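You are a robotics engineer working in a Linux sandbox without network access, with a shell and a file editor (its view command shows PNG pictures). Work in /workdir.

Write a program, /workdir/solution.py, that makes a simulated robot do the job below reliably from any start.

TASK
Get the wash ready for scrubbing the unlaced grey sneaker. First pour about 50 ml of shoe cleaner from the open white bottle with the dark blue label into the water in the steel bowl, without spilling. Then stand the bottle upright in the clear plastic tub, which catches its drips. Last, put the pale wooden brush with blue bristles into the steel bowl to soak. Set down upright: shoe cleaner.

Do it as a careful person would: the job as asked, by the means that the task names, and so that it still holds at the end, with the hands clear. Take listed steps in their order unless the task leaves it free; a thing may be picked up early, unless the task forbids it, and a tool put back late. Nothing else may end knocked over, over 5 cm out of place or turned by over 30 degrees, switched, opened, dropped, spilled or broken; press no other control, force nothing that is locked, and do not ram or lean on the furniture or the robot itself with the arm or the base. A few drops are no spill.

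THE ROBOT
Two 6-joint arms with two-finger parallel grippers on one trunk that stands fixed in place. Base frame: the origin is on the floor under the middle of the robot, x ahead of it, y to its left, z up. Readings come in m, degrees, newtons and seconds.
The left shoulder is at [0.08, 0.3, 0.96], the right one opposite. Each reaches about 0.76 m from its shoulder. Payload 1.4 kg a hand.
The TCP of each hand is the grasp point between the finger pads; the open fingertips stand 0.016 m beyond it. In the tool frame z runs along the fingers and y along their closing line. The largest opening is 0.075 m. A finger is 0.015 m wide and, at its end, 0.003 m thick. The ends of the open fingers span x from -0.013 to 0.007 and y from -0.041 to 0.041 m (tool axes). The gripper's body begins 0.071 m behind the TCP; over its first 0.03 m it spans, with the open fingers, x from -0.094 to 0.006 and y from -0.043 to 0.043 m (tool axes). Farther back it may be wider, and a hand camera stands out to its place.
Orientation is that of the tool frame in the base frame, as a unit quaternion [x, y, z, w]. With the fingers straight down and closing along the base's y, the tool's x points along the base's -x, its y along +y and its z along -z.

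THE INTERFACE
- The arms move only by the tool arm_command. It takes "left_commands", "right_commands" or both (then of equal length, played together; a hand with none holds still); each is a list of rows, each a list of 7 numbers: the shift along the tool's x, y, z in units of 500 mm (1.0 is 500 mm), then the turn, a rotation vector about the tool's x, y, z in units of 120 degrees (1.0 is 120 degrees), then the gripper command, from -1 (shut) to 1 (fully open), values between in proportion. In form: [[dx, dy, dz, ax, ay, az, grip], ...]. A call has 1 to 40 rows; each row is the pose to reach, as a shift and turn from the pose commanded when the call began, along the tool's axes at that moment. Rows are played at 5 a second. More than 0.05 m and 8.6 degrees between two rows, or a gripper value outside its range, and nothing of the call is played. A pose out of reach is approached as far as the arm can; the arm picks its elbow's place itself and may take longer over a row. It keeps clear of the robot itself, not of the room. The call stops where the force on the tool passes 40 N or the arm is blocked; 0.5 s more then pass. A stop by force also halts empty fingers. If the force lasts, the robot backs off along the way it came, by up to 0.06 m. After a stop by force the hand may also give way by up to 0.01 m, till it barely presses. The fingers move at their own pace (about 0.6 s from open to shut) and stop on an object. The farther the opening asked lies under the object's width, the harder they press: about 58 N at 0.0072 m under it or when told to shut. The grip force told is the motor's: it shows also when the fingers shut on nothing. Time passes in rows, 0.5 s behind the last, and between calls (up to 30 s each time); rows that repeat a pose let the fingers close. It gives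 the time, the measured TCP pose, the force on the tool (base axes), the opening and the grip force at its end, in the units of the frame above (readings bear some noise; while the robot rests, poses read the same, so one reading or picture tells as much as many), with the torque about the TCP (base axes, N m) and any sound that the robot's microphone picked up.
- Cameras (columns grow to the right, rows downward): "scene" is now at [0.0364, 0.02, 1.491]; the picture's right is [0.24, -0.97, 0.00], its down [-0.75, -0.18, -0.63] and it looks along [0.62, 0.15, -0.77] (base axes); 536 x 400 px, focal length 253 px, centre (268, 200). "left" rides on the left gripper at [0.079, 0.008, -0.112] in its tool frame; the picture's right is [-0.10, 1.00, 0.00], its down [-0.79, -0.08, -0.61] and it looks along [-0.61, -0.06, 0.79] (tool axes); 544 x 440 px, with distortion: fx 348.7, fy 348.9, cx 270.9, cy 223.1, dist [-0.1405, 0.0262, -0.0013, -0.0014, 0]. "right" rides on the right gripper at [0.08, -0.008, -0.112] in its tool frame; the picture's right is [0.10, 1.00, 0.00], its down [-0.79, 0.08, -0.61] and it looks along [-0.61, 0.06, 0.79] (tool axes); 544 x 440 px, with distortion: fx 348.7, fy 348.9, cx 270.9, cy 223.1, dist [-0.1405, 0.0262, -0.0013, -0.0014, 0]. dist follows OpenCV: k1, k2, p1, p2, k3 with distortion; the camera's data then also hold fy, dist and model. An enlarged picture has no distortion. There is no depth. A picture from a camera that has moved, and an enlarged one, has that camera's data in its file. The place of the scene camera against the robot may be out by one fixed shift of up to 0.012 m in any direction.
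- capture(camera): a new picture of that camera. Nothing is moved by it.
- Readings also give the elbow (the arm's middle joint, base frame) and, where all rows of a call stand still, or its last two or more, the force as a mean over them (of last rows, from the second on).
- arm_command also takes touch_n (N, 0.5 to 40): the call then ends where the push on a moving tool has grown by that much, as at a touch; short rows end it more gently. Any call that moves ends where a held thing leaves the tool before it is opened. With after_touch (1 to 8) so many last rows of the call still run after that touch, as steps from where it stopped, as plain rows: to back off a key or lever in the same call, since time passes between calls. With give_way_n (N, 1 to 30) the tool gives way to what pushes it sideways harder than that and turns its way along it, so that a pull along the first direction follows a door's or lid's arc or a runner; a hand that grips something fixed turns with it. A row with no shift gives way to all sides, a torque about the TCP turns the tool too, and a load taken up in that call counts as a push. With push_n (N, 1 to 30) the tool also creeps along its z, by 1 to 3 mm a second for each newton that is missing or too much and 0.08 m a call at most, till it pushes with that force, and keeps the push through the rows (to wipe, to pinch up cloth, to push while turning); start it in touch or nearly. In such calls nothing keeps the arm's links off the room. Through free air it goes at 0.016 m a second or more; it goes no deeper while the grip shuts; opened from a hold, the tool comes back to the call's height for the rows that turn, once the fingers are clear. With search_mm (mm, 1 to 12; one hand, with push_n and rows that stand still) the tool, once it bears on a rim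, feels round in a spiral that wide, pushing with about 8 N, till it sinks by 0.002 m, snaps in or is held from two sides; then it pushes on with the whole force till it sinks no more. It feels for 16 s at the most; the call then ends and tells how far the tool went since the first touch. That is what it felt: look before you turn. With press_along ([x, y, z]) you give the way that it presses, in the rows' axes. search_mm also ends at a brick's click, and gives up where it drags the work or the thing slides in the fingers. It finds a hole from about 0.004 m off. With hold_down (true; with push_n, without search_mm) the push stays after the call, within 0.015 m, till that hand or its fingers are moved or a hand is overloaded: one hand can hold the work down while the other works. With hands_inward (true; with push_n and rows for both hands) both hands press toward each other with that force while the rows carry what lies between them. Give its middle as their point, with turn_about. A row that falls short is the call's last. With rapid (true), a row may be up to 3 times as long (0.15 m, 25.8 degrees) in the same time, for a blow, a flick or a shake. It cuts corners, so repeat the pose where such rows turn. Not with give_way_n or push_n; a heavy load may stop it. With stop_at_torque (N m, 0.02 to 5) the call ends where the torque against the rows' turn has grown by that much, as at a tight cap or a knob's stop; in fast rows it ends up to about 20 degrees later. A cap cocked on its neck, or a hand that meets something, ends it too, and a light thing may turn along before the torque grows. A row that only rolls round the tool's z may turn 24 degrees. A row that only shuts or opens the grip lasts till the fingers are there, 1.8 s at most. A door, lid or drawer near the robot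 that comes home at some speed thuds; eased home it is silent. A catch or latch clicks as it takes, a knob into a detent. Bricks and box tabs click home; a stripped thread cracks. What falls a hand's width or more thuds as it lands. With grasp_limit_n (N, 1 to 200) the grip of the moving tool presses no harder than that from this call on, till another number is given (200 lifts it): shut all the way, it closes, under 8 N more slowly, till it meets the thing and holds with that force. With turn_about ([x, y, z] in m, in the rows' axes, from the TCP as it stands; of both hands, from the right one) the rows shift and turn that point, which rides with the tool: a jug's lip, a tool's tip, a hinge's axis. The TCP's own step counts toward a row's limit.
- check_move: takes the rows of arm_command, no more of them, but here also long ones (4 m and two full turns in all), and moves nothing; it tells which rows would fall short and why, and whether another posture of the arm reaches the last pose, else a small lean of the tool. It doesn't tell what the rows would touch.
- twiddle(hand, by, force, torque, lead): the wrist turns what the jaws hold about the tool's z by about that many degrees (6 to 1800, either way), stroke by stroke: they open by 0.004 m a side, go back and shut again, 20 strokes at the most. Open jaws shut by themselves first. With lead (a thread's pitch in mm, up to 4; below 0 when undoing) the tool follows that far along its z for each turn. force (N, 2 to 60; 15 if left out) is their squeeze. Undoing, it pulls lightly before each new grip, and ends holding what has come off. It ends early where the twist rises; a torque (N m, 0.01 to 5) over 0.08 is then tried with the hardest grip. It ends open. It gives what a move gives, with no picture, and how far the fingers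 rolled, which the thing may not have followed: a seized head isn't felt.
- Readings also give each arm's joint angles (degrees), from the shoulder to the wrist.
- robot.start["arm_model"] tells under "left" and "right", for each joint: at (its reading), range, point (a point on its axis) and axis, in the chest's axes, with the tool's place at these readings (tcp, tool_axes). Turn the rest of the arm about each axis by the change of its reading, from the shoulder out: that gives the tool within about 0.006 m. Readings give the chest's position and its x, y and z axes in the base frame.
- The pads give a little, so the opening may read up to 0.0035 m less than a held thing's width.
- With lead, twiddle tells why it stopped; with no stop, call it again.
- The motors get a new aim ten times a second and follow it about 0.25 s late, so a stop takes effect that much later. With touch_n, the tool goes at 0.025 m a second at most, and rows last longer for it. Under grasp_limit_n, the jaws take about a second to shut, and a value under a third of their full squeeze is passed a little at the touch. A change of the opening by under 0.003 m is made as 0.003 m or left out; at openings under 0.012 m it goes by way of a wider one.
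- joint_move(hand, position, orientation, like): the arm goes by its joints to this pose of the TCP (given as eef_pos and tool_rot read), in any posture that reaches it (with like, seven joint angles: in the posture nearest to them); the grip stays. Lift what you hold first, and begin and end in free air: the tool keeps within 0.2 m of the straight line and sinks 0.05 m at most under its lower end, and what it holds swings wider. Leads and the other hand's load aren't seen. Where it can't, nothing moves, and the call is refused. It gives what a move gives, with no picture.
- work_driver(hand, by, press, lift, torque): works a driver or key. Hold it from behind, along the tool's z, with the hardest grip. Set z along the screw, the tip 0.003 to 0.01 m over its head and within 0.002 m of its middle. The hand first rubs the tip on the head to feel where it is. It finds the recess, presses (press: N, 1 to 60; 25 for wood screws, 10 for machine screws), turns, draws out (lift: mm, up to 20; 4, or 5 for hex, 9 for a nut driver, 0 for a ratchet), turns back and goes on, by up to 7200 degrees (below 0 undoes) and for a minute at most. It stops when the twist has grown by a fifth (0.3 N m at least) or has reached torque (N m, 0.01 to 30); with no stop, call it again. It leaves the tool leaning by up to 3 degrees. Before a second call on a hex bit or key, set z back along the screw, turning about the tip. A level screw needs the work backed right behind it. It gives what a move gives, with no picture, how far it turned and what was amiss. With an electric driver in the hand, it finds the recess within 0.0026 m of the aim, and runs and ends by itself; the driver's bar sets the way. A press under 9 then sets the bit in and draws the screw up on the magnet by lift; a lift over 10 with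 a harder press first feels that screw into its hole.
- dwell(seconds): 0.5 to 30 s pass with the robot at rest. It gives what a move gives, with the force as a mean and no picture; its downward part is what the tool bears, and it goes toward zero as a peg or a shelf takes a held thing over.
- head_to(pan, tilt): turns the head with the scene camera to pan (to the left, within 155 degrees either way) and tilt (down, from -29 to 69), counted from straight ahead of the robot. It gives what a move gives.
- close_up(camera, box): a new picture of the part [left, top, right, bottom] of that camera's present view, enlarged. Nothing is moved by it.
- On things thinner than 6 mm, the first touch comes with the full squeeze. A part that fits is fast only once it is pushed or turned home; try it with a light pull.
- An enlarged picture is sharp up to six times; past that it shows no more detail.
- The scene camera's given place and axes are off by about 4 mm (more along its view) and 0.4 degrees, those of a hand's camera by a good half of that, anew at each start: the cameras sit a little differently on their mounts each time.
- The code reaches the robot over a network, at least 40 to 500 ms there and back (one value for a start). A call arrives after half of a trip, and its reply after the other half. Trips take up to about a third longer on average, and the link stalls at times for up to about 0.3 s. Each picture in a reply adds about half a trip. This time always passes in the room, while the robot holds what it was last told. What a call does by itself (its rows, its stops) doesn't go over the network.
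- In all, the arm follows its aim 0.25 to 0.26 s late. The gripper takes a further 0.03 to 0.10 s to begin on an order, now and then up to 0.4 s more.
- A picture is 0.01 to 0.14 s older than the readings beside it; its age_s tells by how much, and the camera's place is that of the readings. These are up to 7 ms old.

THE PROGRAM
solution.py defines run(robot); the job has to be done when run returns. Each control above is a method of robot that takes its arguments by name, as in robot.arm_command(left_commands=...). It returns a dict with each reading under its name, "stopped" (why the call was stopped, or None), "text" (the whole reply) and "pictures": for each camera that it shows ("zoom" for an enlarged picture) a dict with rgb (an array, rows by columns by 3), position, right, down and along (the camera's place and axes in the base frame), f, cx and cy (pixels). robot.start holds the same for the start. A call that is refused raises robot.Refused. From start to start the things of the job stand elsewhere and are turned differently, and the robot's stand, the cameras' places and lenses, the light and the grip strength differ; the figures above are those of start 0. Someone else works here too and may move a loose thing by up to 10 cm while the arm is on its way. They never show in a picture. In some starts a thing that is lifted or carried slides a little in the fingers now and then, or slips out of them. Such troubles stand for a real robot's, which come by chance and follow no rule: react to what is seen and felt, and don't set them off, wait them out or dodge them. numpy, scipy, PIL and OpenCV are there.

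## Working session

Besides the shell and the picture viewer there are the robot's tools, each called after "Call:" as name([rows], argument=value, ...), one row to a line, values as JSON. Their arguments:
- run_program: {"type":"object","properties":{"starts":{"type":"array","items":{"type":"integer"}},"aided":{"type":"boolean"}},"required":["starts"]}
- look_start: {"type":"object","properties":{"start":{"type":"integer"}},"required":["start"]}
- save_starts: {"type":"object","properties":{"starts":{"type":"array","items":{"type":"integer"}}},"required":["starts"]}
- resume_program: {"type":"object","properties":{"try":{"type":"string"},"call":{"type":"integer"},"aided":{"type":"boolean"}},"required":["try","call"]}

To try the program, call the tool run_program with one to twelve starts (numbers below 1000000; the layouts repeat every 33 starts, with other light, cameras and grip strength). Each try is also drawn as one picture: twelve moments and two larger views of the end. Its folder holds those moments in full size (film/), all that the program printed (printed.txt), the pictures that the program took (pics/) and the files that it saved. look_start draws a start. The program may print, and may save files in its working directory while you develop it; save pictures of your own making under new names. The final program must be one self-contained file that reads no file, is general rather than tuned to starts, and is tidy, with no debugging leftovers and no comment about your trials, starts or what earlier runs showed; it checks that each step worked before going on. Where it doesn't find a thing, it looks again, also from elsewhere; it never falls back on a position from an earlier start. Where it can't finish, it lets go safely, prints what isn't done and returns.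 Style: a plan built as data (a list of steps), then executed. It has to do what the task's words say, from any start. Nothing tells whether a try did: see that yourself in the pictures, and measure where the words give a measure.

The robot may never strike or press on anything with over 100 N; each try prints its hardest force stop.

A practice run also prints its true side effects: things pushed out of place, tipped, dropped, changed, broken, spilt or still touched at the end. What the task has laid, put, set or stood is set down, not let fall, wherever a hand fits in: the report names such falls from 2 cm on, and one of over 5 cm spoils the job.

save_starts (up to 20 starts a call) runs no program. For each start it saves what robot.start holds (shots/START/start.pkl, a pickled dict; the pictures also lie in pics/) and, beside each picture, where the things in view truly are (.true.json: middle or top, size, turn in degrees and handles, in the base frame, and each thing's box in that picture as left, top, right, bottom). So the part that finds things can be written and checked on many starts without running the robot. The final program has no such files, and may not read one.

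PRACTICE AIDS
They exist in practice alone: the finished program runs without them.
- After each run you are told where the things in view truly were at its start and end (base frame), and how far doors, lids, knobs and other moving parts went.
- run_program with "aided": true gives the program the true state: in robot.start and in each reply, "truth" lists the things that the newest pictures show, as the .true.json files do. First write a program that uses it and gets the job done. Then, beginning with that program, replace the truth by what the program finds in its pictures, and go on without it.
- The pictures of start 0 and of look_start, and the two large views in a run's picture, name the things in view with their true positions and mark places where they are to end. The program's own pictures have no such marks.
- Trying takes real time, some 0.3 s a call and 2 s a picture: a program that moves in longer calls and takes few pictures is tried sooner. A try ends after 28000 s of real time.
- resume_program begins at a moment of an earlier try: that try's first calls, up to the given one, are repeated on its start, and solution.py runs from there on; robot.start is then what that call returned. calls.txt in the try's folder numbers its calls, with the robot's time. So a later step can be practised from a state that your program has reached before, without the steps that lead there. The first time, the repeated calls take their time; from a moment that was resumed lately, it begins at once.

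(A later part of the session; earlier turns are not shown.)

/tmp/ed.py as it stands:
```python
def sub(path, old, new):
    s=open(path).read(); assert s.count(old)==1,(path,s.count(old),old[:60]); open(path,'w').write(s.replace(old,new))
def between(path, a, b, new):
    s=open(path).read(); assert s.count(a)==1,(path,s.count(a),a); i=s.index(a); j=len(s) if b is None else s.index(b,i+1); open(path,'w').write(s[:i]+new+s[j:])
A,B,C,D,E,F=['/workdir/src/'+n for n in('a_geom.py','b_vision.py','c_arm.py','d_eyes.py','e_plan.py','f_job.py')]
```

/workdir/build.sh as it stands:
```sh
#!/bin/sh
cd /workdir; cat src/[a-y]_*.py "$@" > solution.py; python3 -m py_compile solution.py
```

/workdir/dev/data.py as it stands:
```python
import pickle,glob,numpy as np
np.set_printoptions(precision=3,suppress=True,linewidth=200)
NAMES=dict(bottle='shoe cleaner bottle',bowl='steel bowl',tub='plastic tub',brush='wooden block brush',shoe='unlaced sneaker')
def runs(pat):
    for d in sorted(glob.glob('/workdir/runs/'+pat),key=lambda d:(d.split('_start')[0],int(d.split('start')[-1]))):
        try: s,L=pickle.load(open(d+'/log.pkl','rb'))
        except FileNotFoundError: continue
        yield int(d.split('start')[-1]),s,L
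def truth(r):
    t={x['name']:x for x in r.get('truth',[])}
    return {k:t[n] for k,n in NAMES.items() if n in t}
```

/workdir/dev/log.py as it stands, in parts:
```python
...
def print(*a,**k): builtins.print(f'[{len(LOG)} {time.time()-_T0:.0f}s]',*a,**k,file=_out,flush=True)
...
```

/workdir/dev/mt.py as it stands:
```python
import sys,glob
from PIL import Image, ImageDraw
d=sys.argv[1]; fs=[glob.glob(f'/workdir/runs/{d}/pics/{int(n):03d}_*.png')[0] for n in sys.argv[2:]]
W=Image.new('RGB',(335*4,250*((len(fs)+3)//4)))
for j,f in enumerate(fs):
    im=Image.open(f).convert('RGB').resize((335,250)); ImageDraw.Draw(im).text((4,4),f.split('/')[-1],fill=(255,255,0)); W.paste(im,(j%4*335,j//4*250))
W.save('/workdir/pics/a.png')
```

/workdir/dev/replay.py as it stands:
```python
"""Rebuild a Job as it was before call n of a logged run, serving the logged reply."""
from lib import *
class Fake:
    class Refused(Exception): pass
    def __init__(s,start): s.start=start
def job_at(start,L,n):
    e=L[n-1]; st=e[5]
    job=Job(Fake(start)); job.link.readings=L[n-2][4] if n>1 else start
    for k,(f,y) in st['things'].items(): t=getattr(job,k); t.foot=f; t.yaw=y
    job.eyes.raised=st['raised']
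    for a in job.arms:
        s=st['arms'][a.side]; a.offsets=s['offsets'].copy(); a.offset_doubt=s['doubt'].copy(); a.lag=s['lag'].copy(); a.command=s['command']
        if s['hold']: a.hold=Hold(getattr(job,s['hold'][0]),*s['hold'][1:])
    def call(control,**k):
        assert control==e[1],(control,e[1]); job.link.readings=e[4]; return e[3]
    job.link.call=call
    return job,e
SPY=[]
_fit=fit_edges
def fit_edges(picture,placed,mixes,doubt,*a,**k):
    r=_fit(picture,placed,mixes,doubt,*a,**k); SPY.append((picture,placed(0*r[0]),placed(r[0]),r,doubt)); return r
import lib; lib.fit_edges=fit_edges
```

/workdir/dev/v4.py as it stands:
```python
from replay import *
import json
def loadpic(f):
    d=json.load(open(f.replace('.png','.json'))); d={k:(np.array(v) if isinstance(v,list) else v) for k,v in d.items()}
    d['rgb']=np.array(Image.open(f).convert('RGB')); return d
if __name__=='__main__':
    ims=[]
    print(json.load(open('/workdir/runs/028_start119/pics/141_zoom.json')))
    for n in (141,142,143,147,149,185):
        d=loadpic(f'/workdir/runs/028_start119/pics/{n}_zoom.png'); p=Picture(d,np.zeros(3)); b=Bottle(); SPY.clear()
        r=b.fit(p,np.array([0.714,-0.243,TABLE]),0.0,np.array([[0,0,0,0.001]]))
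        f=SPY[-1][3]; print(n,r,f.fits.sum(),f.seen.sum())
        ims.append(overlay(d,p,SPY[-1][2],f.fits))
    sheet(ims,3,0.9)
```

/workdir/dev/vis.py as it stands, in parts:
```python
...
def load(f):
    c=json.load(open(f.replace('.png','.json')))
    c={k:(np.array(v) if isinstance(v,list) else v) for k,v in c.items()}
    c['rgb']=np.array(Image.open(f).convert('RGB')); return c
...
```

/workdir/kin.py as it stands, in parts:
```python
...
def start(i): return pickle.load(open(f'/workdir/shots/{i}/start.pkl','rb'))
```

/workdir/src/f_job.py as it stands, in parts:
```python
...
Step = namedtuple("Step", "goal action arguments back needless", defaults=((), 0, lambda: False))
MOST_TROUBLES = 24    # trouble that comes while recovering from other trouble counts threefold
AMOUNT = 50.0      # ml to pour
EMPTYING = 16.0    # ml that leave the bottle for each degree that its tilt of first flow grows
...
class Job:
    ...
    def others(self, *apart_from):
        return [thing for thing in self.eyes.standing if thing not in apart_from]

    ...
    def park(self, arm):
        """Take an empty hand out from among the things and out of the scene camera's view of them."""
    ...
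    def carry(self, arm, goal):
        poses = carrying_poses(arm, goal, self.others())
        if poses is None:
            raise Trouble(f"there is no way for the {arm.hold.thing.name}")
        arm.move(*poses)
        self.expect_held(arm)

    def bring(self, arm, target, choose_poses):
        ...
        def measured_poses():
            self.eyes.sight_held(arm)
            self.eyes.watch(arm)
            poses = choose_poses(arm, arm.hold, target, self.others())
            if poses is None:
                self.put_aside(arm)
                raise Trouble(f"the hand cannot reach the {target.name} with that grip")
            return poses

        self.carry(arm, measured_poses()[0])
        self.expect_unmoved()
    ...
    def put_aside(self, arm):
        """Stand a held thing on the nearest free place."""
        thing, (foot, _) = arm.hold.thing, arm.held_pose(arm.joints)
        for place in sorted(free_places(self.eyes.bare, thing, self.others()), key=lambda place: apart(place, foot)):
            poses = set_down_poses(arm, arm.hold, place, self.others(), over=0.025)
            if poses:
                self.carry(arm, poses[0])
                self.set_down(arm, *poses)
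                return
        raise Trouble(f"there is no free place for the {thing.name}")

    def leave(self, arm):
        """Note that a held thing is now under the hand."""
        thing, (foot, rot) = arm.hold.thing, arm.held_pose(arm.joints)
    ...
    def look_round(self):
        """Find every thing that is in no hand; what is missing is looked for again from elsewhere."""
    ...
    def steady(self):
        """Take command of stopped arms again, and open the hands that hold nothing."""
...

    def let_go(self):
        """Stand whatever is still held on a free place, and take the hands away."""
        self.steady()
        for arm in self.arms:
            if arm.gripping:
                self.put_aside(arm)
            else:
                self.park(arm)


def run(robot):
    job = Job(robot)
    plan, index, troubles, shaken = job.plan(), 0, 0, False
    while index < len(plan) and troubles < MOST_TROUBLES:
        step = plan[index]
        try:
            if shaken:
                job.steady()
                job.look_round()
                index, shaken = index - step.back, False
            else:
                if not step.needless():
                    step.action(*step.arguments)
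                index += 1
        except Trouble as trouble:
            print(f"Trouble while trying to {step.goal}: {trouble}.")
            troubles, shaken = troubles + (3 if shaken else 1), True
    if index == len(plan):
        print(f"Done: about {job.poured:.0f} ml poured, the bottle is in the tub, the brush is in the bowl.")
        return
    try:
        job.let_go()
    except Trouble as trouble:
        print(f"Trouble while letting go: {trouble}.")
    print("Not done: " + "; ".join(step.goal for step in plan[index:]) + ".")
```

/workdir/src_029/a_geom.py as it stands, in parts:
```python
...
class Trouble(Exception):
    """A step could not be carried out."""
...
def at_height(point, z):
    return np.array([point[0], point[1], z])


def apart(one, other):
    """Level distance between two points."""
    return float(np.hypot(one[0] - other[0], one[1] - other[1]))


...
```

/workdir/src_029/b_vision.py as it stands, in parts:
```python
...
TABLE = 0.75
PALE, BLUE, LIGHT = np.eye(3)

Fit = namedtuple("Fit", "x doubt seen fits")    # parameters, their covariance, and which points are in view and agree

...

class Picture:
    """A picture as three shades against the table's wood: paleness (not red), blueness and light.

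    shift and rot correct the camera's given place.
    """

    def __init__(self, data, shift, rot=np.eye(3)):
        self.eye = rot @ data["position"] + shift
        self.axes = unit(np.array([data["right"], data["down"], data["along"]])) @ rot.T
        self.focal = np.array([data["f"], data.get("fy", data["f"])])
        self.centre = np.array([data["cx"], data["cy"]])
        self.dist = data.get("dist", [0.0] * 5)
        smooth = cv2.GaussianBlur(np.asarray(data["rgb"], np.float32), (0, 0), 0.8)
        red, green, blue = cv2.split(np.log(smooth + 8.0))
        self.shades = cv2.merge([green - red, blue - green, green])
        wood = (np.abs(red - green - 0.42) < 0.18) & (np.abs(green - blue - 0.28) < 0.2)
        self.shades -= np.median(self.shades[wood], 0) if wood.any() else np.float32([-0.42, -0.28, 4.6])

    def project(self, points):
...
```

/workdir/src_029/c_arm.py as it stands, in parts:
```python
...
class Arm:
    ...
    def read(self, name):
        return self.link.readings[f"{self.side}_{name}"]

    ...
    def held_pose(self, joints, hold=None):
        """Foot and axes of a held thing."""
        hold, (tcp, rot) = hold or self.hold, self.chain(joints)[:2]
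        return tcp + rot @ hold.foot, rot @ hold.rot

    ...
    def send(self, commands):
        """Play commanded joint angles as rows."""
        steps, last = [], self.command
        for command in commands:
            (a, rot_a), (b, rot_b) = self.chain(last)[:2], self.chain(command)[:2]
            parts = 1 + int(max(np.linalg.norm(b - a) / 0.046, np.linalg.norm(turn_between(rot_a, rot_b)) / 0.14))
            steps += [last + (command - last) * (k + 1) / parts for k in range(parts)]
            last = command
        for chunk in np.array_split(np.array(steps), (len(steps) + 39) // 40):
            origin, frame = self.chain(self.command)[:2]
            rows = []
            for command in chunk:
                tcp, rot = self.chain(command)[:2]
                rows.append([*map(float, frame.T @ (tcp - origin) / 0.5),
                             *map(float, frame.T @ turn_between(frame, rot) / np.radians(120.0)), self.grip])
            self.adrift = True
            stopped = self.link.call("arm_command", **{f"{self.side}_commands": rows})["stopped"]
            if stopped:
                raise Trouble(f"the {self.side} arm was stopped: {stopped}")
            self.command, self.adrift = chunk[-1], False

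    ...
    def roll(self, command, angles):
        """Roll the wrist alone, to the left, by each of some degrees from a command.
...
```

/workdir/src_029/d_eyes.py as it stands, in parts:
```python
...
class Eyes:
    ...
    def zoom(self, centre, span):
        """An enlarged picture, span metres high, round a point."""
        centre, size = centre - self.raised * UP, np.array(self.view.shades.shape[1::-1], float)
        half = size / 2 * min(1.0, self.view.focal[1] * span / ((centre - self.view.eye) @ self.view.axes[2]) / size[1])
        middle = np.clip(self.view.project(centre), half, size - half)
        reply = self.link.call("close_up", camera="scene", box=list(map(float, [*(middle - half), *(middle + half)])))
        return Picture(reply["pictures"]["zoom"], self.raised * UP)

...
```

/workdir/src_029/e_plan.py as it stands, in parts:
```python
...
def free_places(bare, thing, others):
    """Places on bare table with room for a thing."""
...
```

```bash
cd /workdir; python - <<'EOF'
exec(open('/tmp/ed.py').read())
sub(B,'''PALE, BLUE, LIGHT = np.eye(3)
''','''PALE, BLUE, LIGHT = np.eye(3)
WOOD = np.array([-0.37, -0.22])    # the table's paleness and blueness, counted from those of grey things
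''')
sub(B,'''class Picture:
''','''def wood_shades(shades):
    """The table's shades under any colour cast: those of the commonest colour that has greys at the right remove."""
    pixels, bins = shades[::3, ::3].reshape(-1, 3), np.arange(-2.0, 2.0, 0.02)
    counts = cv2.GaussianBlur(np.histogram2d(pixels[:, 0], pixels[:, 1], [bins, bins])[0], (0, 0), 2.5)
    greys = np.roll(counts, np.round(WOOD / 0.02).astype(int), (0, 1))
    colour = bins[list(np.unravel_index(np.argmax(counts * (greys + 0.01 * counts.max())), counts.shape))]
    return np.median(pixels[(np.abs(pixels[:, :2] - colour) < 0.18).all(1)], 0)


class Picture:
''')
sub(B,'''        wood = (np.abs(red - green - 0.42) < 0.18) & (np.abs(green - blue - 0.28) < 0.2)
        self.shades -= np.median(self.shades[wood], 0) if wood.any() else np.float32([-0.42, -0.28, 4.6])
''','''        self.shades -= wood_shades(self.shades)
''')
EOF
cd dev; cat > c3.py <<'EOF'
from v4 import *
import glob,collections
rng=np.random.default_rng(0)
def sh(rgb):
    r,g,b=cv2.split(np.log(cv2.GaussianBlur(np.float32(rgb),(0,0),0.8)+8)); return cv2.merge([g-r,b-g,g])
E=collections.defaultdict(list); bad=[]
for d in sorted(glob.glob('/workdir/runs/03[01]_*')):
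    fs=sorted(glob.glob(d+'/pics/*.png'))
    ref={}
    for f in fs[::2]+fs[:4]:
        cam=f.split('_')[-1][:-4]; cam='scene' if cam=='zoom' else cam
        if cam not in ref: ref[cam]=wood_shades(sh(np.array(Image.open(glob.glob(d+f'/pics/000_{cam}.png')[0]).convert('RGB'))))
        rgb=np.array(Image.open(f).convert('RGB')); s=sh(rgb); w=wood_shades(s)
        old=(np.abs(s[...,0]+0.42)<0.18)&(np.abs(s[...,1]+0.28)<0.2); o=np.median(s[old],0)
        e=np.abs(w-ref[cam])[:2].max(); E[cam].append(e)
        if '231' not in d: E[cam+' vs old'].append(np.abs(w-o).max())
        if e>0.08: bad.append((f[14:],w.round(2),round(old.mean(),2)))
        c=rng.uniform(-0.3,0.3); g=np.exp([c,0,-0.7*c]+rng.uniform(-0.07,0.07,3)+rng.uniform(-0.4,0.1))
        s2=sh(np.clip(rgb*g,0,255)); m=(np.abs(s-w)[...,:2]<0.18).all(-1); E[cam+' cast'].append(np.abs(wood_shades(s2)-np.median(s2[m],0))[:2].max())
for k,v in E.items(): print(k,len(v),np.percentile(v,[50,90,99,100]).round(3))
print(len(bad),*bad[:12],sep='\n')
EOF
python c3.py
```

```text
left 125 [0.006 0.034 0.347 0.352]
left vs old 122 [0.002 0.012 1.148 1.255]
left cast 125 [0.001 0.004 0.058 0.164]
scene 860 [0.007 0.018 0.031 0.049]
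scene vs old 838 [0.001 0.003 0.011 0.037]
scene cast 860 [0.    0.    0.001 0.003]
right 101 [0.1   0.348 0.356 0.363]
right vs old 99 [0.017 1.159 1.795 2.034]
right cast 101 [0.023 0.122 0.246 0.251]
64
('030_start200/pics/035_right.png', array([-0.26, -0.12,  3.39], dtype=float32), np.float64(0.09))
('030_start200/pics/119_right.png', array([-0.01, -0.  ,  4.86], dtype=float32), np.float64(0.01))
('030_start201/pics/037_right.png', array([-0.3 , -0.13,  3.36], dtype=float32), np.float64(0.12))
('030_start204/pics/033_right.png', array([-0.38, -0.23,  3.25], dtype=float32), np.float64(0.16))
('030_start204/pics/116_right.png', array([-0.1 , -0.11,  5.  ], dtype=float32), np.float64(0.08))
('030_start204/pics/147_right.png', array([-0.37, -0.25,  4.43], dtype=float32), np.float64(0.21))
('030_start208/pics/032_right.png', array([-0.28, -0.16,  3.46], dtype=float32), np.float64(0.14))
('030_start208/pics/114_right.png', array([-0.04, -0.04,  4.96], dtype=float32), np.float64(0.02))
('030_start209/pics/032_right.png', array([-0.28, -0.13,  3.4 ], dtype=float32), np.float64(0.12))
('030_start209/pics/116_right.png', array([-0.2 , -0.07,  3.54], dtype=float32), np.float64(0.02))
('030_start211/pics/026_left.png', array([-0.07, -0.04,  5.  ], dtype=float32), np.float64(0.03))
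('030_start211/pics/064_right.png', array([-0.3 , -0.15,  3.58], dtype=float32), np.float64(0.1))
```

Call:
save_starts(starts=[1039,1040,1041,1042,1043,1044,1045,1046,1047,1048,1049,1050,1051,1052,1053,1054,1055,1056,1057,1058])

```text
shots/1039: start.pkl, pics/000_scene.true.json, pics/000_right.true.json, pics/000_left.true.json
shots/1040: start.pkl, pics/000_scene.true.json, pics/000_right.true.json, pics/000_left.true.json
shots/1041: start.pkl, pics/000_scene.true.json, pics/000_right.true.json, pics/000_left.true.json
shots/1042: start.pkl, pics/000_scene.true.json, pics/000_right.true.json, pics/000_left.true.json
shots/1043: start.pkl, pics/000_scene.true.json, pics/000_right.true.json, pics/000_left.true.json
shots/1044: start.pkl, pics/000_scene.true.json, pics/000_right.true.json, pics/000_left.true.json
shots/1045: start.pkl, pics/000_scene.true.json, pics/000_right.true.json, pics/000_left.true.json
shots/1046: start.pkl, pics/000_scene.true.json, pics/000_right.true.json, pics/000_left.true.json
shots/1047: start.pkl, pics/000_scene.true.json, pics/000_right.true.json, pics/000_left.true.json
shots/1048: start.pkl, pics/000_scene.true.json, pics/000_right.true.json, pics/000_left.true.json
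shots/1049: start.pkl, pics/000_scene.true.json, pics/000_right.true.json, pics/000_left.true.json
shots/1050: start.pkl, pics/000_scene.true.json, pics/000_right.true.json, pics/000_left.true.json
shots/1051: start.pkl, pics/000_scene.true.json, pics/000_right.true.json, pics/000_left.true.json
shots/1052: start.pkl, pics/000_scene.true.json, pics/000_right.true.json, pics/000_left.true.json
shots/1053: start.pkl, pics/000_scene.true.json, pics/000_right.true.json, pics/000_left.true.json
shots/1054: start.pkl, pics/000_scene.true.json, pics/000_right.true.json, pics/000_left.true.json
shots/1055: start.pkl, pics/000_scene.true.json, pics/000_right.true.json, pics/000_left.true.json
shots/1056: start.pkl, pics/000_scene.true.json, pics/000_right.true.json, pics/000_left.true.json
shots/1057: start.pkl, pics/000_scene.true.json, pics/000_right.true.json, pics/000_left.true.json
shots/1058: start.pkl, pics/000_scene.true.json, pics/000_right.true.json, pics/000_left.true.json
```

Call:
save_starts(starts=[1059,1060,1061,1062,1063,1064,1065,1066,1067,1068,1069,1070,1071,1072,1073,1074,1075,1076,1077,1078])

```text
shots/1059: start.pkl, pics/000_scene.true.json, pics/000_right.true.json, pics/000_left.true.json
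shots/1060: start.pkl, pics/000_scene.true.json, pics/000_right.true.json, pics/000_left.true.json
shots/1061: start.pkl, pics/000_scene.true.json, pics/000_right.true.json, pics/000_left.true.json
shots/1062: start.pkl, pics/000_scene.true.json, pics/000_right.true.json, pics/000_left.true.json
shots/1063: start.pkl, pics/000_scene.true.json, pics/000_right.true.json, pics/000_left.true.json
shots/1064: start.pkl, pics/000_scene.true.json, pics/000_right.true.json, pics/000_left.true.json
shots/1065: start.pkl, pics/000_scene.true.json, pics/000_right.true.json, pics/000_left.true.json
shots/1066: start.pkl, pics/000_scene.true.json, pics/000_right.true.json, pics/000_left.true.json
shots/1067: start.pkl, pics/000_scene.true.json, pics/000_right.true.json, pics/000_left.true.json
shots/1068: start.pkl, pics/000_scene.true.json, pics/000_right.true.json, pics/000_left.true.json
shots/1069: start.pkl, pics/000_scene.true.json, pics/000_right.true.json, pics/000_left.true.json
shots/1070: start.pkl, pics/000_scene.true.json, pics/000_right.true.json, pics/000_left.true.json
shots/1071: start.pkl, pics/000_scene.true.json, pics/000_right.true.json, pics/000_left.true.json
shots/1072: start.pkl, pics/000_scene.true.json, pics/000_right.true.json, pics/000_left.true.json
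shots/1073: start.pkl, pics/000_scene.true.json, pics/000_right.true.json, pics/000_left.true.json
shots/1074: start.pkl, pics/000_scene.true.json, pics/000_right.true.json, pics/000_left.true.json
shots/1075: start.pkl, pics/000_scene.true.json, pics/000_right.true.json, pics/000_left.true.json
shots/1076: start.pkl, pics/000_scene.true.json, pics/000_right.true.json, pics/000_left.true.json
shots/1077: start.pkl, pics/000_scene.true.json, pics/000_right.true.json, pics/000_left.true.json
shots/1078: start.pkl, pics/000_scene.true.json, pics/000_right.true.json, pics/000_left.true.json
```

Call:
save_starts(starts=[1079,1080,1081,1082,1083,1084,1085,1086,1087,1088,1089,1090,1091,1092,1093,1094,1095,1096,1097,1098])

```text
shots/1079: start.pkl, pics/000_scene.true.json, pics/000_right.true.json, pics/000_left.true.json
shots/1080: start.pkl, pics/000_scene.true.json, pics/000_right.true.json, pics/000_left.true.json
shots/1081: start.pkl, pics/000_scene.true.json, pics/000_right.true.json, pics/000_left.true.json
shots/1082: start.pkl, pics/000_scene.true.json, pics/000_right.true.json, pics/000_left.true.json
shots/1083: start.pkl, pics/000_scene.true.json, pics/000_right.true.json, pics/000_left.true.json
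shots/1084: start.pkl, pics/000_scene.true.json, pics/000_right.true.json, pics/000_left.true.json
shots/1085: start.pkl, pics/000_scene.true.json, pics/000_right.true.json, pics/000_left.true.json
shots/1086: start.pkl, pics/000_scene.true.json, pics/000_right.true.json, pics/000_left.true.json
shots/1087: start.pkl, pics/000_scene.true.json, pics/000_right.true.json, pics/000_left.true.json
shots/1088: start.pkl, pics/000_scene.true.json, pics/000_right.true.json, pics/000_left.true.json
shots/1089: start.pkl, pics/000_scene.true.json, pics/000_right.true.json, pics/000_left.true.json
shots/1090: start.pkl, pics/000_scene.true.json, pics/000_right.true.json, pics/000_left.true.json
shots/1091: start.pkl, pics/000_scene.true.json, pics/000_right.true.json, pics/000_left.true.json
shots/1092: start.pkl, pics/000_scene.true.json, pics/000_right.true.json, pics/000_left.true.json
shots/1093: start.pkl, pics/000_scene.true.json, pics/000_right.true.json, pics/000_left.true.json
shots/1094: start.pkl, pics/000_scene.true.json, pics/000_right.true.json, pics/000_left.true.json
shots/1095: start.pkl, pics/000_scene.true.json, pics/000_right.true.json, pics/000_left.true.json
shots/1096: start.pkl, pics/000_scene.true.json, pics/000_right.true.json, pics/000_left.true.json
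shots/1097: start.pkl, pics/000_scene.true.json, pics/000_right.true.json, pics/000_left.true.json
shots/1098: start.pkl, pics/000_scene.true.json, pics/000_right.true.json, pics/000_left.true.json
```

```bash
cd /workdir/dev; cat > c4.py <<'EOF'
from lib import *
import os,glob
def sh(rgb):
    r,g,b=cv2.split(np.log(cv2.GaussianBlur(np.float32(rgb),(0,0),0.8)+8)); return cv2.merge([g-r,b-g,g])
R={c:[] for c in('scene','left','right')}; N=sorted(map(int,os.listdir('/workdir/shots')))
for n in N:
    s=pickle.load(open(f'/workdir/shots/{n}/start.pkl','rb'))
    for c in R:
        rgb=np.array(s['pictures'][c]['rgb']); g=np.float32(rgb[...,1]); w=wood_shades(sh(rgb))
        hp=g-cv2.GaussianBlur(g,(0,0),1.0); noise=np.percentile(np.abs(hp),40)
        b1,b2=cv2.GaussianBlur(g,(0,0),0.6),cv2.GaussianBlur(g,(0,0),2.0)
        gr=lambda x: np.percentile(np.hypot(*np.gradient(x)),99)
        R[c].append([*w,noise,gr(b1)/gr(b2),(rgb.max(-1)>=254).mean(),np.percentile(g,2)])
for c,v in R.items():
    v=np.array(v); m=np.median(v,0); sd=1.48*np.median(np.abs(v-m),0)+1e-3; print(c,'pale blue light noise sharp clip black\n med',m.round(2),'sd',sd.round(3))
    for n,r in zip(N,v):
        z=np.abs(r-m)/sd; z[5]=r[5]/0.03
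        if z.max()>3.3: print('  ',n,r.round(2))
E=[]
for d in sorted(glob.glob('/workdir/runs/03[01]_*')):
    for c in('left','right'):
        a,b=sorted(glob.glob(d+f'/pics/*_{c}.png'))[:2]; E.append(np.abs(wood_shades(sh(Image.open(a).convert('RGB')))-wood_shades(sh(Image.open(b).convert('RGB')))))
print('overlook vs start',np.percentile(E,[50,90,100],axis=0).round(2))
EOF
python c4.py
```

```text
scene pale blue light noise sharp clip black
 med [-0.42 -0.29  4.45  0.8   2.36  0.01 37.  ] sd [0.035 0.035 0.095 0.264 0.24  0.01  4.441]
   231 [-0.61 -0.41  4.53  0.93  2.39  0.12 39.  ]
   1011 [-0.43 -0.33  4.77  0.65  2.57  0.25 47.  ]
   1020 [-0.42 -0.26  4.63  0.75  2.52  0.11 41.  ]
   1043 [-0.41 -0.3   4.61  0.58  2.33  0.12 44.  ]
   1098 [-0.55 -0.35  4.48  1.24  2.48  0.02 35.  ]
left pale blue light noise sharp clip black
 med [-0.41 -0.26  4.59  0.66  2.08  0.   33.5 ] sd [0.029 0.027 0.082 0.256 0.164 0.002 3.701]
   4 [-0.43 -0.31  4.85  0.75  1.98  0.03 46.  ]
   1031 [-0.42 -0.28  4.3   0.39  2.04  0.   22.  ]
   1033 [-0.38 -0.26  4.85  0.91  2.07  0.03 48.  ]
   1045 [-0.3  -0.21  4.59  0.58  2.22  0.   34.  ]
   1064 [-0.3  -0.22  4.73  0.51  2.01  0.   38.  ]
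right pale blue light noise sharp clip black
 med [-0.41 -0.27  4.49  0.59  1.79  0.   31.  ] sd [0.034 0.04  0.098 0.225 0.149 0.001 4.441]
   1046 [-0.36 -0.24  4.82  0.57  1.96  0.01 45.  ]
overlook vs start [[0.01 0.01 0.05]
 [0.02 0.02 0.16]
 [0.03 0.04 0.23]]
```

```bash
cd /workdir; python - <<'EOF'
exec(open('/tmp/ed.py').read())
sub(F,"MOST_TROUBLES = 24    # trouble that comes while recovering from other trouble counts threefold\n","MOST_TROUBLES, MOST_REPEATS = 20, 7\n")
sub(F,'''        """Stand a held thing on the nearest free place."""
        thing, (foot, _) = arm.hold.thing, arm.held_pose(arm.joints)
        for place in sorted(free_places(self.eyes.bare, thing, self.others()), key=lambda place: apart(place, foot)):
''','''        """Stand a held thing on the nearest free place, which may be the one that it was taken from."""
        thing, (foot, _) = arm.hold.thing, arm.held_pose(arm.joints)
        places = [at_height(thing.foot, TABLE), *free_places(self.eyes.bare, thing, self.others())]
        for place in sorted(places, key=lambda place: apart(place, foot)):
''')
sub(F,'''        else:
            raise Trouble(f"there is no free place for the {thing.name}")
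        self.carry(arm, poses[0])
''','''        else:
            self.put_aside(arm)
            raise Trouble(f"there is no place for the {thing.name} within reach")
        self.carry(arm, poses[0])
''')
between(F,"    def let_go(self):",None,'''    def let_go(self):
        """Stand whatever is still held on a free place, and take the hands away."""
        self.steady()
        for arm in self.arms:
            if arm.gripping:
                self.put_aside(arm)
            else:
                self.park(arm)


def hopeless(troubles):
    return len(troubles) >= MOST_TROUBLES or any(troubles.count(text) >= MOST_REPEATS for text in troubles)


def give_up(job, steps):
    for _ in range(3):
        try:
            job.let_go()
            break
        except Trouble as trouble:
            print(f"Trouble while letting go: {trouble}.")
    print("Not done: " + "; ".join(step.goal for step in steps) + ".")


def run(robot):
    job = Job(robot)
    plan, index, troubles, shaken = job.plan(), 0, [], False
    while index < len(plan):
        step = plan[index]
        try:
            if shaken:
                job.steady()
                job.look_round()
                index, shaken = index - step.back, False
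            else:
                if not step.needless():
                    step.action(*step.arguments)
                index += 1
        except Trouble as trouble:
            troubles.append(f"Trouble while trying to {step.goal}: {trouble}.")
            print(troubles[-1])
            if hopeless(troubles):
                give_up(job, plan[index:])
                return
            shaken = True
    print(f"Done: about {job.poured:.0f} ml poured, the bottle is in the tub, the brush is in the bowl.")
''')
EOF
awk '{printf "%s %s %s; ", $1,$2,$4}' runs/031_start224/calls.txt | sed 's/arm_command/A/g;s/close_up/z/g;s/capture/c/g' | cut -c1-1900; echo; ls runs/031_start224/pics | grep png | tr '\n' ' ' | sed 's/.png//g'; echo; awk '{printf "%s %s %s; ", $1,$2,$4}' runs/031_start228/calls.txt | sed 's/arm_command/A/g;s/close_up/z/g;s/capture/c/g' | cut -c1-900;  ls runs/031_start228/pics | grep png | head -40| tr '\n' ' ' | sed 's/.png//g'
```

```text
1 3.0 A; 2 6.1 A; 3 7.3 head_to; 4 7.4 c; 5 7.6 z; 6 7.9 z; 7 8.2 z; 8 8.5 z; 9 9.1 z; 10 9.9 z; 11 10.7 z; 12 16.5 A; 13 16.7 c; 14 24.2 A; 15 28.7 A; 16 28.9 c; 17 35.7 A; 18 42.5 A; 19 42.6 z; 20 45.3 A; 21 45.4 c; 22 50.6 A; 23 50.7 c; 24 54.2 A; 25 56.3 A; 26 60.3 A; 27 62.5 A; 28 65.0 A; 29 67.0 A; 30 71.3 A; 31 77.5 A; 32 77.6 z; 33 77.9 z; 34 84.8 A; 35 84.9 z; 36 85.6 z; 37 85.8 z; 38 86.0 z; 39 88.7 A; 40 88.8 c; 41 92.0 A; 42 93.8 A; 43 97.7 A; 44 97.8 c; 45 100.9 A; 46 102.8 A; 47 105.2 A; 48 105.4 c; 49 106.1 z; 50 113.4 A; 51 113.5 z; 52 113.8 c; 53 114.4 z; 54 121.7 A; 55 121.8 z; 56 124.6 dwell; 57 124.7 z; 58 127.5 dwell; 59 127.6 z; 60 132.4 A; 61 132.5 z; 62 137.7 A; 63 137.8 z; 64 142.8 A; 65 142.9 z; 66 147.8 A; 67 147.9 z; 68 152.7 A; 69 152.8 z; 70 157.6 A; 71 157.8 z; 72 162.5 A; 73 162.7 z; 74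 168.0 A; 75 168.8 joint_move; 76 169.0 z; 77 169.5 z; 78 169.8 z; 79 170.0 z; 80 170.6 c; 81 171.3 z; 82 181.8 A; 83 181.9 z; 84 182.3 c; 85 182.9 z; 86 190.2 A; 87 190.3 z; 88 195.5 A; 89 195.6 z; 90 200.4 A; 91 200.6 z; 92 205.3 A; 93 205.5 z; 94 210.3 A; 95 210.4 z; 96 215.2 A; 97 215.3 z; 98 220.1 A; 99 220.3 z; 100 223.0 dwell; 101 223.2 z; 102 225.9 dwell; 103 226.1 z; 104 230.8 A; 105 231.0 z; 106 233.8 dwell; 107 233.9 z; 108 236.6 dwell; 109 236.8 z; 110 241.6 A; 111 241.7 z; 112 244.5 dwell; 113 244.6 z; 114 247.4 dwell; 115 247.5 z; 116 252.3 A; 117 252.4 z; 118 255.2 dwell; 119 255.3 z; 120 258.1 dwell; 121 258.2 z; 122 263.0 A; 123 263.1 z; 124 265.9 dwell; 125 266.0 z; 126 268.8 dwell; 127 268.9 z; 128 271.5 A; 129 276.4 A; 130 276.6 c; 131 277.2 z; 132 284.6 A; 133 284.8 z; 134 285.0 c; 135 285.8 z; 136 287.8 A; 137 290.8 A; 138 293.3 A; 139 295.1 A; 140 299.4 A; 141 305.4 A; 142 305.5 z; 143 305.8 z; 144 334.3 A; 145 334.4 z; 146 335.0 z; 147 335.6 z; 148 335.8 z; 149 338.6 A; 150 338.7 c; 151 341.7 A; 152 345.6 A; 153 345.7 c; 154 348.9 

000_left 000_right 000_scene 005_scene 006_zoom 007_zoom 008_zoom 009_zoom 010_zoom 011_zoom 012_zoom 015_right 019_left 024_zoom 026_left 029_left 042_zoom 043_zoom 046_zoom 047_zoom 048_zoom 049_zoom 051_right 057_right 062_right 063_zoom 066_zoom 067_right 068_zoom 071_zoom 073_zoom 075_zoom 078_zoom 080_zoom 083_zoom 085_zoom 088_zoom 090_zoom 093_zoom 096_zoom 097_zoom 098_zoom 099_zoom 100_right 101_zoom 105_zoom 106_right 107_zoom 109_zoom 112_zoom 114_zoom 116_zoom 119_zoom 121_zoom 123_zoom 126_zoom 128_zoom 130_zoom 132_zoom 135_zoom 137_zoom 139_zoom 141_zoom 144_zoom 146_zoom 148_zoom 150_zoom 153_zoom 155_zoom 158_right 159_zoom 162_zoom 163_right 164_zoom 172_zoom 173_zoom 176_zoom 177_zoom 178_zoom 179_zoom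 181_left 184_left 189_left 190_zoom 192_zoom 193_left 194_zoom 201_zoom 202_zoom 203_zoom 204_zoom 205_zoom 
1 3.1 A; 2 6.2 A; 3 7.6 head_to; 4 7.8 c; 5 8.1 z; 6 8.4 z; 7 8.8 z; 8 9.4 z; 9 10.0 z; 10 10.9 z; 11 11.9 z; 12 17.4 A; 13 17.6 c; 14 24.3 A; 15 29.2 A; 16 29.4 c; 17 36.9 A; 18 43.9 A; 19 44.1 z; 20 44.9 z; 21 45.3 z; 22 45.6 z; 23 48.3 A; 24 48.5 c; 25 54.1 A; 26 54.3 c; 27 60.0 A; 28 66.8 A; 29 67.0 z; 30 76.1 A; 31 76.3 z; 32 77.0 z; 33 77.3 z; 34 77.6 z; 35 80.2 A; 36 80.3 c; 37 85.6 A; 38 85.8 c; 39 88.6 A; 40 90.7 A; 41 92.9 A; 42 96.7 A; 43 98.4 A; 44 100.7 A; 45 103.3 A; 46 105.6 A; 47 109.7 A; 48 117.7 A; 49 117.9 z; 50 118.3 z; 51 125.0 A; 52 125.2 z; 53 126.0 z; 54 126.3 z; 55 126.6 z; 56 129.4 A; 57 129.5 c; 58 134.6 A; 59 134.8 c; 60 138.0 A; 61 140.4 A; 62 140.6 c; 63 141.4 z; 64 148.3 A; 65 148.5 z; 66 148.9 c; 67 149.9 z; 68 157.1 A; 69 157.3 z; 70 160.1 dwell; 71 160.3 z; 72 163.2 dwell; 73 163.4 z; 74 168.3 A; 75 168.6 z; 76 173.4 A; 77 173.6 z; 78 178.6 A; 79 178.8 z
000_left 000_right 000_scene 005_scene 006_zoom 007_zoom 008_zoom 009_zoom 010_zoom 011_zoom 012_zoom 015_right 019_left 025_zoom 026_zoom 027_zoom 028_zoom 030_right 033_right 038_zoom 041_zoom 042_zoom 043_zoom 044_zoom 046_right 049_right 065_zoom 066_zoom 069_zoom 070_zoom 071_zoom 072_zoom 074_right 077_right 080_right 081_zoom 084_zoom 085_right 086_zoom 089_zoom 
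```

```bash
cd /workdir; python dev/mt.py 031_start224 90 93 96 105; ./build.sh; awk 'length>120{print FILENAME": "FNR}' solution.py
```

```text
(no output)
```

View /workdir/pics/a.png

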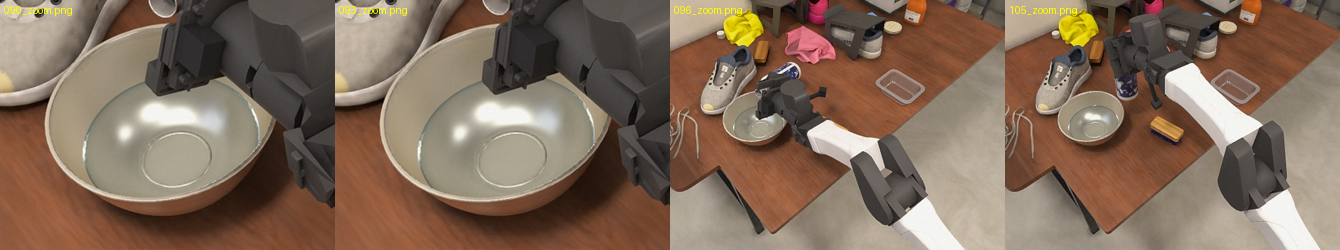

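Call:
run_program(starts=[231,1098,1011,1020,1043,1031,1033,1045,1064,1046])

```text
start 231: the program ran to its end; ended at 426 s after 180 calls; force stops 0; side effects: none; picture: runs/037_start231/film.png
truly, at the start (base frame, m): shoe cleaner bottle middle [0.728, 0.037, 0.844], turned -22.0 degrees; steel bowl middle [0.573, 0.153, 0.793], turned 46.0 degrees; plastic tub middle [0.709, -0.17, 0.77], turned 20.0 degrees; wooden block brush middle [0.549, -0.031, 0.772], turned 154.0 degrees; shoelace middle [0.501, 0.479, 0.752]; unlaced sneaker middle [0.684, 0.35, 0.814], turned 157.0 degrees
truly, at the end (base frame, m): shoe cleaner bottle middle [0.709, -0.17, 0.848], turned -51.0 degrees; steel bowl middle [0.573, 0.153, 0.793], turned 46.0 degrees; plastic tub middle [0.709, -0.17, 0.77], turned 20.0 degrees; wooden block brush middle [0.579, 0.159, 0.801], turned 163.0 degrees; shoelace middle [0.501, 0.479, 0.752]; unlaced sneaker middle [0.684, 0.35, 0.814], turned 157.0 degrees
Done: about 52 ml poured, the bottle is in the tub, the brush is in the bowl.

start 1098: the program ran to its end; ended at 290 s after 150 calls; force stops 0; side effects: none; picture: runs/037_start1098/film.png
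truly, at the start (base frame, m): shoe cleaner bottle middle [0.677, 0.133, 0.844], turned -168.0 degrees; steel bowl middle [0.453, 0.244, 0.793], turned 48.0 degrees; plastic tub middle [0.643, -0.133, 0.77], turned 170.0 degrees; wooden block brush middle [0.533, 0.007, 0.772], turned -150.0 degrees; shoelace middle [0.465, 0.514, 0.752]; unlaced sneaker middle [0.648, 0.385, 0.814], turned 157.0 degrees; horsehair brush middle [0.826, 0.303, 0.771], turned 1.0 degrees
truly, at the end (base frame, m): shoe cleaner bottle middle [0.647, -0.134, 0.848], turned -179.0 degrees; steel bowl middle [0.453, 0.244, 0.793], turned 48.0 degrees; plastic tub middle [0.644, -0.133, 0.77], turned 170.0 degrees; wooden block brush middle [0.456, 0.251, 0.801], turned 172.0 degrees; shoelace middle [0.465, 0.514, 0.752]; unlaced sneaker middle [0.648, 0.385, 0.814], turned 157.0 degrees
Done: about 50 ml poured, the bottle is in the tub, the brush is in the bowl.

start 1011: the program ran to its end; ended at 729 s after 371 calls; force stops 0; side effects: none; picture: runs/037_start1011/film.png
truly, at the start (base frame, m): shoe cleaner bottle middle [0.689, -0.022, 0.844], turned -32.0 degrees; steel bowl middle [0.445, 0.206, 0.793], turned -130.0 degrees; plastic tub middle [0.6, -0.148, 0.77], turned -64.0 degrees; wooden block brush middle [0.354, -0.025, 0.772], turned 21.0 degrees; shoelace middle [0.43, 0.479, 0.752]; unlaced sneaker middle [0.613, 0.35, 0.814], turned 157.0 degrees; horsehair brush middle [0.791, 0.267, 0.771], turned 1.0 degrees
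truly, at the end (base frame, m): shoe cleaner bottle middle [0.703, -0.069, 0.844], turned -94.0 degrees; steel bowl middle [0.445, 0.206, 0.793], turned -130.0 degrees; plastic tub middle [0.597, -0.149, 0.77], turned -63.0 degrees; wooden block brush middle [0.354, -0.025, 0.772], turned 21.0 degrees; shoelace middle [0.43, 0.479, 0.752]; unlaced sneaker middle [0.613, 0.35, 0.814], turned 157.0 degrees
Trouble while trying to take the bottle: the brush has been moved.
Trouble while trying to pour the cleaner into the bowl: the right arm was stopped: stopped in row 7 (right hand): the held thing left the tool; the commanded pose is now the measured one.
Trouble while trying to take the bottle: the brush has been moved.
Trouble while trying to stand the bottle in the tub: the brush has been moved.
Trouble while trying to stand the bottle in the tub: the brush is not to be seen.
Trouble while trying to stand the bottle in the tub: the brush is not to be seen.
Trouble while trying to stand the bottle in the tub: the brush is not to be seen.
Trouble while trying to stand the bottle in the tub: the brush is not to be seen.
Trouble while trying to stand the bottle in the tub: the brush is not to be seen.
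Trouble while trying to stand the bottle in the tub: the brush is not to be seen.
Trouble while trying to stand the bottle in the tub: the brush is not to be seen.
Not done: stand the bottle in the tub; bring the brush within reach; take the brush; put the brush into the bowl; leave the bottle standing in the tub.

start 1020: the program ran to its end; ended at 326 s after 157 calls; force stops 0; side effects: none; picture: runs/037_start1020/film.png
truly, at the start (base frame, m): shoe cleaner bottle middle [0.771, -0.065, 0.844], turned -20.0 degrees; steel bowl middle [0.503, 0.132, 0.793], turned -154.0 degrees; plastic tub middle [0.707, -0.322, 0.77], turned -3.0 degrees; wooden block brush middle [0.566, -0.101, 0.772], turned -143.0 degrees; shoelace middle [0.501, 0.408, 0.752]; unlaced sneaker middle [0.684, 0.279, 0.814], turned 157.0 degrees
truly, at the end (base frame, m): shoe cleaner bottle middle [0.705, -0.322, 0.848], turned -47.0 degrees; steel bowl middle [0.503, 0.132, 0.793], turned -154.0 degrees; plastic tub middle [0.707, -0.322, 0.77], turned -3.0 degrees; wooden block brush middle [0.505, 0.135, 0.801], turned -136.0 degrees; shoelace middle [0.501, 0.408, 0.752]; unlaced sneaker middle [0.684, 0.279, 0.814], turned 157.0 degrees
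truly, parts that move: small spray bottle trigger turns from 0 (shut) to 20 (open) degrees: -0 at the start, -0 to -0 on the way, -0 at the end
Trouble while trying to pour the cleaner into the bowl: the right arm was stopped: stopped in row 5 (right hand): the held thing left the tool; the commanded pose is now the measured one.
Done: about 50 ml poured, the bottle is in the tub, the brush is in the bowl.

start 1043: the program ran to its end; ended at 285 s after 155 calls; force stops 0; side effects: none; picture: runs/037_start1043/film.png
truly, at the start (base frame, m): shoe cleaner bottle middle [0.675, -0.013, 0.844], turned 22.0 degrees; steel bowl middle [0.498, 0.117, 0.793], turned -145.0 degrees; plastic tub middle [0.708, -0.241, 0.77], turned -131.0 degrees; wooden block brush middle [0.544, -0.1, 0.772], turned 2.0 degrees; shoelace middle [0.501, 0.408, 0.752]; unlaced sneaker middle [0.684, 0.279, 0.814], turned 157.0 degrees
truly, at the end (base frame, m): shoe cleaner bottle middle [0.709, -0.243, 0.848], turned 17.0 degrees; steel bowl middle [0.498, 0.117, 0.793], turned -145.0 degrees; plastic tub middle [0.708, -0.241, 0.77], turned -131.0 degrees; wooden block brush middle [0.501, 0.115, 0.801], turned -22.0 degrees; shoelace middle [0.501, 0.408, 0.752]
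Done: about 52 ml poured, the bottle is in the tub, the brush is in the bowl.

start 1031: the program ran to its end; ended at 262 s after 139 calls; force stops 0; side effects: none; picture: runs/037_start1031/film.png
truly, at the start (base frame, m): shoe cleaner bottle middle [0.738, -0.019, 0.844], turned 5.0 degrees; steel bowl middle [0.521, 0.185, 0.793], turned -126.0 degrees; plastic tub middle [0.642, -0.133, 0.77], turned 171.0 degrees; wooden block brush middle [0.424, 0.054, 0.772], turned -74.0 degrees; shoelace middle [0.501, 0.479, 0.752]; unlaced sneaker middle [0.684, 0.35, 0.814], turned 157.0 degrees
truly, at the end (base frame, m): shoe cleaner bottle middle [0.644, -0.133, 0.848], turned 19.0 degrees; steel bowl middle [0.521, 0.185, 0.793], turned -126.0 degrees; plastic tub middle [0.642, -0.133, 0.77], turned 171.0 degrees; wooden block brush middle [0.523, 0.181, 0.801], turned -14.0 degrees; shoelace middle [0.501, 0.479, 0.752]; unlaced sneaker middle [0.684, 0.35, 0.814], turned 157.0 degrees
Done: about 51 ml poured, the bottle is in the tub, the brush is in the bowl.

start 1033: the program ran to its end; ended at 297 s after 139 calls; force stops 0; side effects: none; picture: runs/037_start1033/film.png
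truly, at the start (base frame, m): shoe cleaner bottle middle [0.651, 0.052, 0.844], turned 40.0 degrees; steel bowl middle [0.508, 0.19, 0.793], turned 22.0 degrees; plastic tub middle [0.675, -0.097, 0.77], turned 31.0 degrees; wooden block brush middle [0.439, 0.004, 0.772], turned 166.0 degrees; shoelace middle [0.501, 0.479, 0.752]; unlaced sneaker middle [0.684, 0.35, 0.814], turned 157.0 degrees
truly, at the end (base frame, m): shoe cleaner bottle middle [0.678, -0.096, 0.848], turned 28.0 degrees; steel bowl middle [0.508, 0.19, 0.793], turned 22.0 degrees; plastic tub middle [0.675, -0.097, 0.77], turned 31.0 degrees; wooden block brush middle [0.507, 0.185, 0.801], turned 164.0 degrees; shoelace middle [0.501, 0.479, 0.752]; unlaced sneaker middle [0.684, 0.35, 0.814], turned 157.0 degrees
Done: about 50 ml poured, the bottle is in the tub, the brush is in the bowl.

start 1045: the program ran to its end; ended at 331 s after 143 calls; force stops 0; side effects: none; picture: runs/037_start1045/film.png
truly, at the start (base frame, m): shoe cleaner bottle middle [0.627, 0.049, 0.844], turned 26.0 degrees; steel bowl middle [0.488, 0.136, 0.793], turned -50.0 degrees; plastic tub middle [0.716, -0.061, 0.77], turned 44.0 degrees; wooden block brush middle [0.441, -0.104, 0.772], turned -57.0 degrees; shoelace middle [0.43, 0.479, 0.752]; unlaced sneaker middle [0.613, 0.35, 0.814], turned 157.0 degrees; horsehair brush middle [0.791, 0.267, 0.771], turned 1.0 degrees
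truly, at the end (base frame, m): shoe cleaner bottle middle [0.715, -0.056, 0.848], turned 20.0 degrees; steel bowl middle [0.488, 0.136, 0.793], turned -50.0 degrees; plastic tub middle [0.716, -0.061, 0.77], turned 44.0 degrees; wooden block brush middle [0.492, 0.132, 0.801], turned -20.0 degrees; shoelace middle [0.43, 0.479, 0.752]; unlaced sneaker middle [0.613, 0.35, 0.814], turned 157.0 degrees
Done: about 49 ml poured, the bottle is in the tub, the brush is in the bowl.

start 1064: the program ran to its end; ended at 273 s after 138 calls; force stops 0; side effects: none; picture: runs/037_start1064/film.png
truly, at the start (base frame, m): shoe cleaner bottle middle [0.738, -0.019, 0.844], turned 5.0 degrees; steel bowl middle [0.521, 0.185, 0.793], turned -126.0 degrees; plastic tub middle [0.642, -0.133, 0.77], turned 171.0 degrees; wooden block brush middle [0.424, 0.054, 0.772], turned -74.0 degrees; shoelace middle [0.501, 0.479, 0.752]; unlaced sneaker middle [0.684, 0.35, 0.814], turned 157.0 degrees
truly, at the end (base frame, m): shoe cleaner bottle middle [0.641, -0.134, 0.848], turned 19.0 degrees; steel bowl middle [0.521, 0.185, 0.793], turned -126.0 degrees; plastic tub middle [0.642, -0.133, 0.77], turned 171.0 degrees; wooden block brush middle [0.523, 0.183, 0.801], turned -14.0 degrees; shoelace middle [0.501, 0.479, 0.752]; unlaced sneaker middle [0.684, 0.35, 0.814], turned 157.0 degrees
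Done: about 49 ml poured, the bottle is in the tub, the brush is in the bowl.

start 1046: the program ran to its end; ended at 291 s after 150 calls; force stops 0; side effects: none; picture: runs/037_start1046/film.png
truly, at the start (base frame, m): shoe cleaner bottle middle [0.705, -0.006, 0.844], turned -13.0 degrees; steel bowl middle [0.474, 0.237, 0.793], turned -52.0 degrees; plastic tub middle [0.581, -0.111, 0.77], turned -110.0 degrees; wooden block brush middle [0.407, 0.0, 0.772], turned -130.0 degrees; shoelace middle [0.465, 0.514, 0.752]; unlaced sneaker middle [0.648, 0.385, 0.814], turned 157.0 degrees; horsehair brush middle [0.826, 0.303, 0.771], turned 1.0 degrees
truly, at the end (base frame, m): shoe cleaner bottle middle [0.58, -0.111, 0.848], turned 12.0 degrees; steel bowl middle [0.474, 0.237, 0.793], turned -52.0 degrees; plastic tub middle [0.581, -0.111, 0.77], turned -110.0 degrees; wooden block brush middle [0.478, 0.24, 0.801], turned 170.0 degrees; shoelace middle [0.465, 0.514, 0.752]; unlaced sneaker middle [0.648, 0.385, 0.814], turned 157.0 degrees
Done: about 53 ml poured, the bottle is in the tub, the brush is in the bowl.
```

```bash
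cd /workdir; ls runs/037_start1011/pics | grep png | tr '\n' ' ' | sed 's/.png//g;s/_zoom//g' | cut -c1-1500; echo; python - <<'EOF'
import glob,json
out=[]
for f in sorted(glob.glob('/workdir/runs/037_start1011/pics/*_zoom.json'))[:150]:
    out.append(f"{f.split('/')[-1][:3]}:{json.load(open(f))['f']:.0f}")
print(*out)
EOF
```

```text
000_left 000_right 000_scene 005_scene 006 007 008 009 010 011 012 013 015 018_left 020 022 023 026_left 029 030 031 034_right 038_left 044 045 046 047 048 051 052 053 054 057 058 059 060 061 062 063 066_right 070_right 074_right 075 078 079 080 081 082 083 084 085_right 086 090 092 095 097 100 102 105 107 110 112 115 117 120 122 124 127 129 131 134 136 138 140 143 145 147 155 156 157 158 159 161_left 163 164 166 168 169 170 171 172 175 176 177 178 180 181 182 183 184 187_right 189_right 192_right 193 196 197 198 199 200 201 202 203_right 204 206 209 211 213 215 218 220 222 224 227 229 231 233 236 238 241_right 242 244 245 246 248 249 250 251 252 254_left 256 257 258 260_left 263 264 265 267_left 269 270 271 272 273 274 275 277_left 280 281 282 284_left 286 287 288 290_left 292 293 294 296 297 298 299 301_left 303 304 305 307_left 310 311 312 314_left 316 317 318 319 320 321 322 324_left 326 327 328 331_left 333 334 335 337_left 339 340 341 342 343 344 345 347_left 350 351 352 354_left 356 357 358 360_left 362 363 364 365 366 367 368 371_left 373 374 375 377_left 379 380 381 383_left 385 386 387 388 389 390 391 394_left 396 397 398 400_left 402 403 404 406_left 408 409 410 

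006:470 007:1340 008:469 009:1520 010:1332 011:1810 012:1145 013:1230 015:1174 020:1198 022:1161 023:1225 029:1168 030:1197 031:1139 044:469 045:1811 046:1759 047:1928 048:1135 051:469 052:1145 053:1174 054:1125 057:469 058:1936 059:1838 060:1811 061:1142 062:1164 063:1172 075:1479 078:469 079:1771 080:1825 081:1740 082:1104 083:1064 084:1069 086:1242 090:1497 092:1497 095:1497 097:1497 100:1497 102:1497 105:1497 107:1497 110:1497 112:1497 115:1497 117:1497 120:1497 122:1497 124:1497 127:1497 129:1497 131:1497 134:1497 136:1497 138:1497 140:1497 143:1497 145:1497 147:1497 155:469 156:1474 157:1114 158:1129 159:1146 163:1129 164:1161 166:1098 168:469 169:1734 170:1798 171:1716 172:1110 175:469 176:1114 177:1129 178:1093 180:469 181:1734 182:1791 183:1710 184:1107 193:1442 196:469 197:1786 198:1766 199:1828 200:1106 201:1136 202:1115 204:1229 206:1497 209:1497 211:1497 213:1497 215:1497 218:1497 220:1497 222:1497 224:1497 227:1497 229:1497 231:1497 233:1497 236:1497 238:1497 242:1211 244:469 245:1123 246:1133 248:1095 249:469 250:1099 251:1130 252:1230 256:1117 257:1144 258:1164 263:1123 264:1176 265:1198 269:1228 270:1258 271:1247 272:469 273:1096 274:1128 275:1230 280:1120 281:1146 282:1166 286:1121 287:1169 288:1189 292:1228 293:1258 294:1247 296:469 297:1096 298:1128 299:1230 303:1115 304:1141 305:1160 310:1121
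```

```bash
cd /workdir; python dev/mt.py 037_start1011 8 12 13 18 20 29 51 52 155 163 249 250
```

```text
(no output)
```

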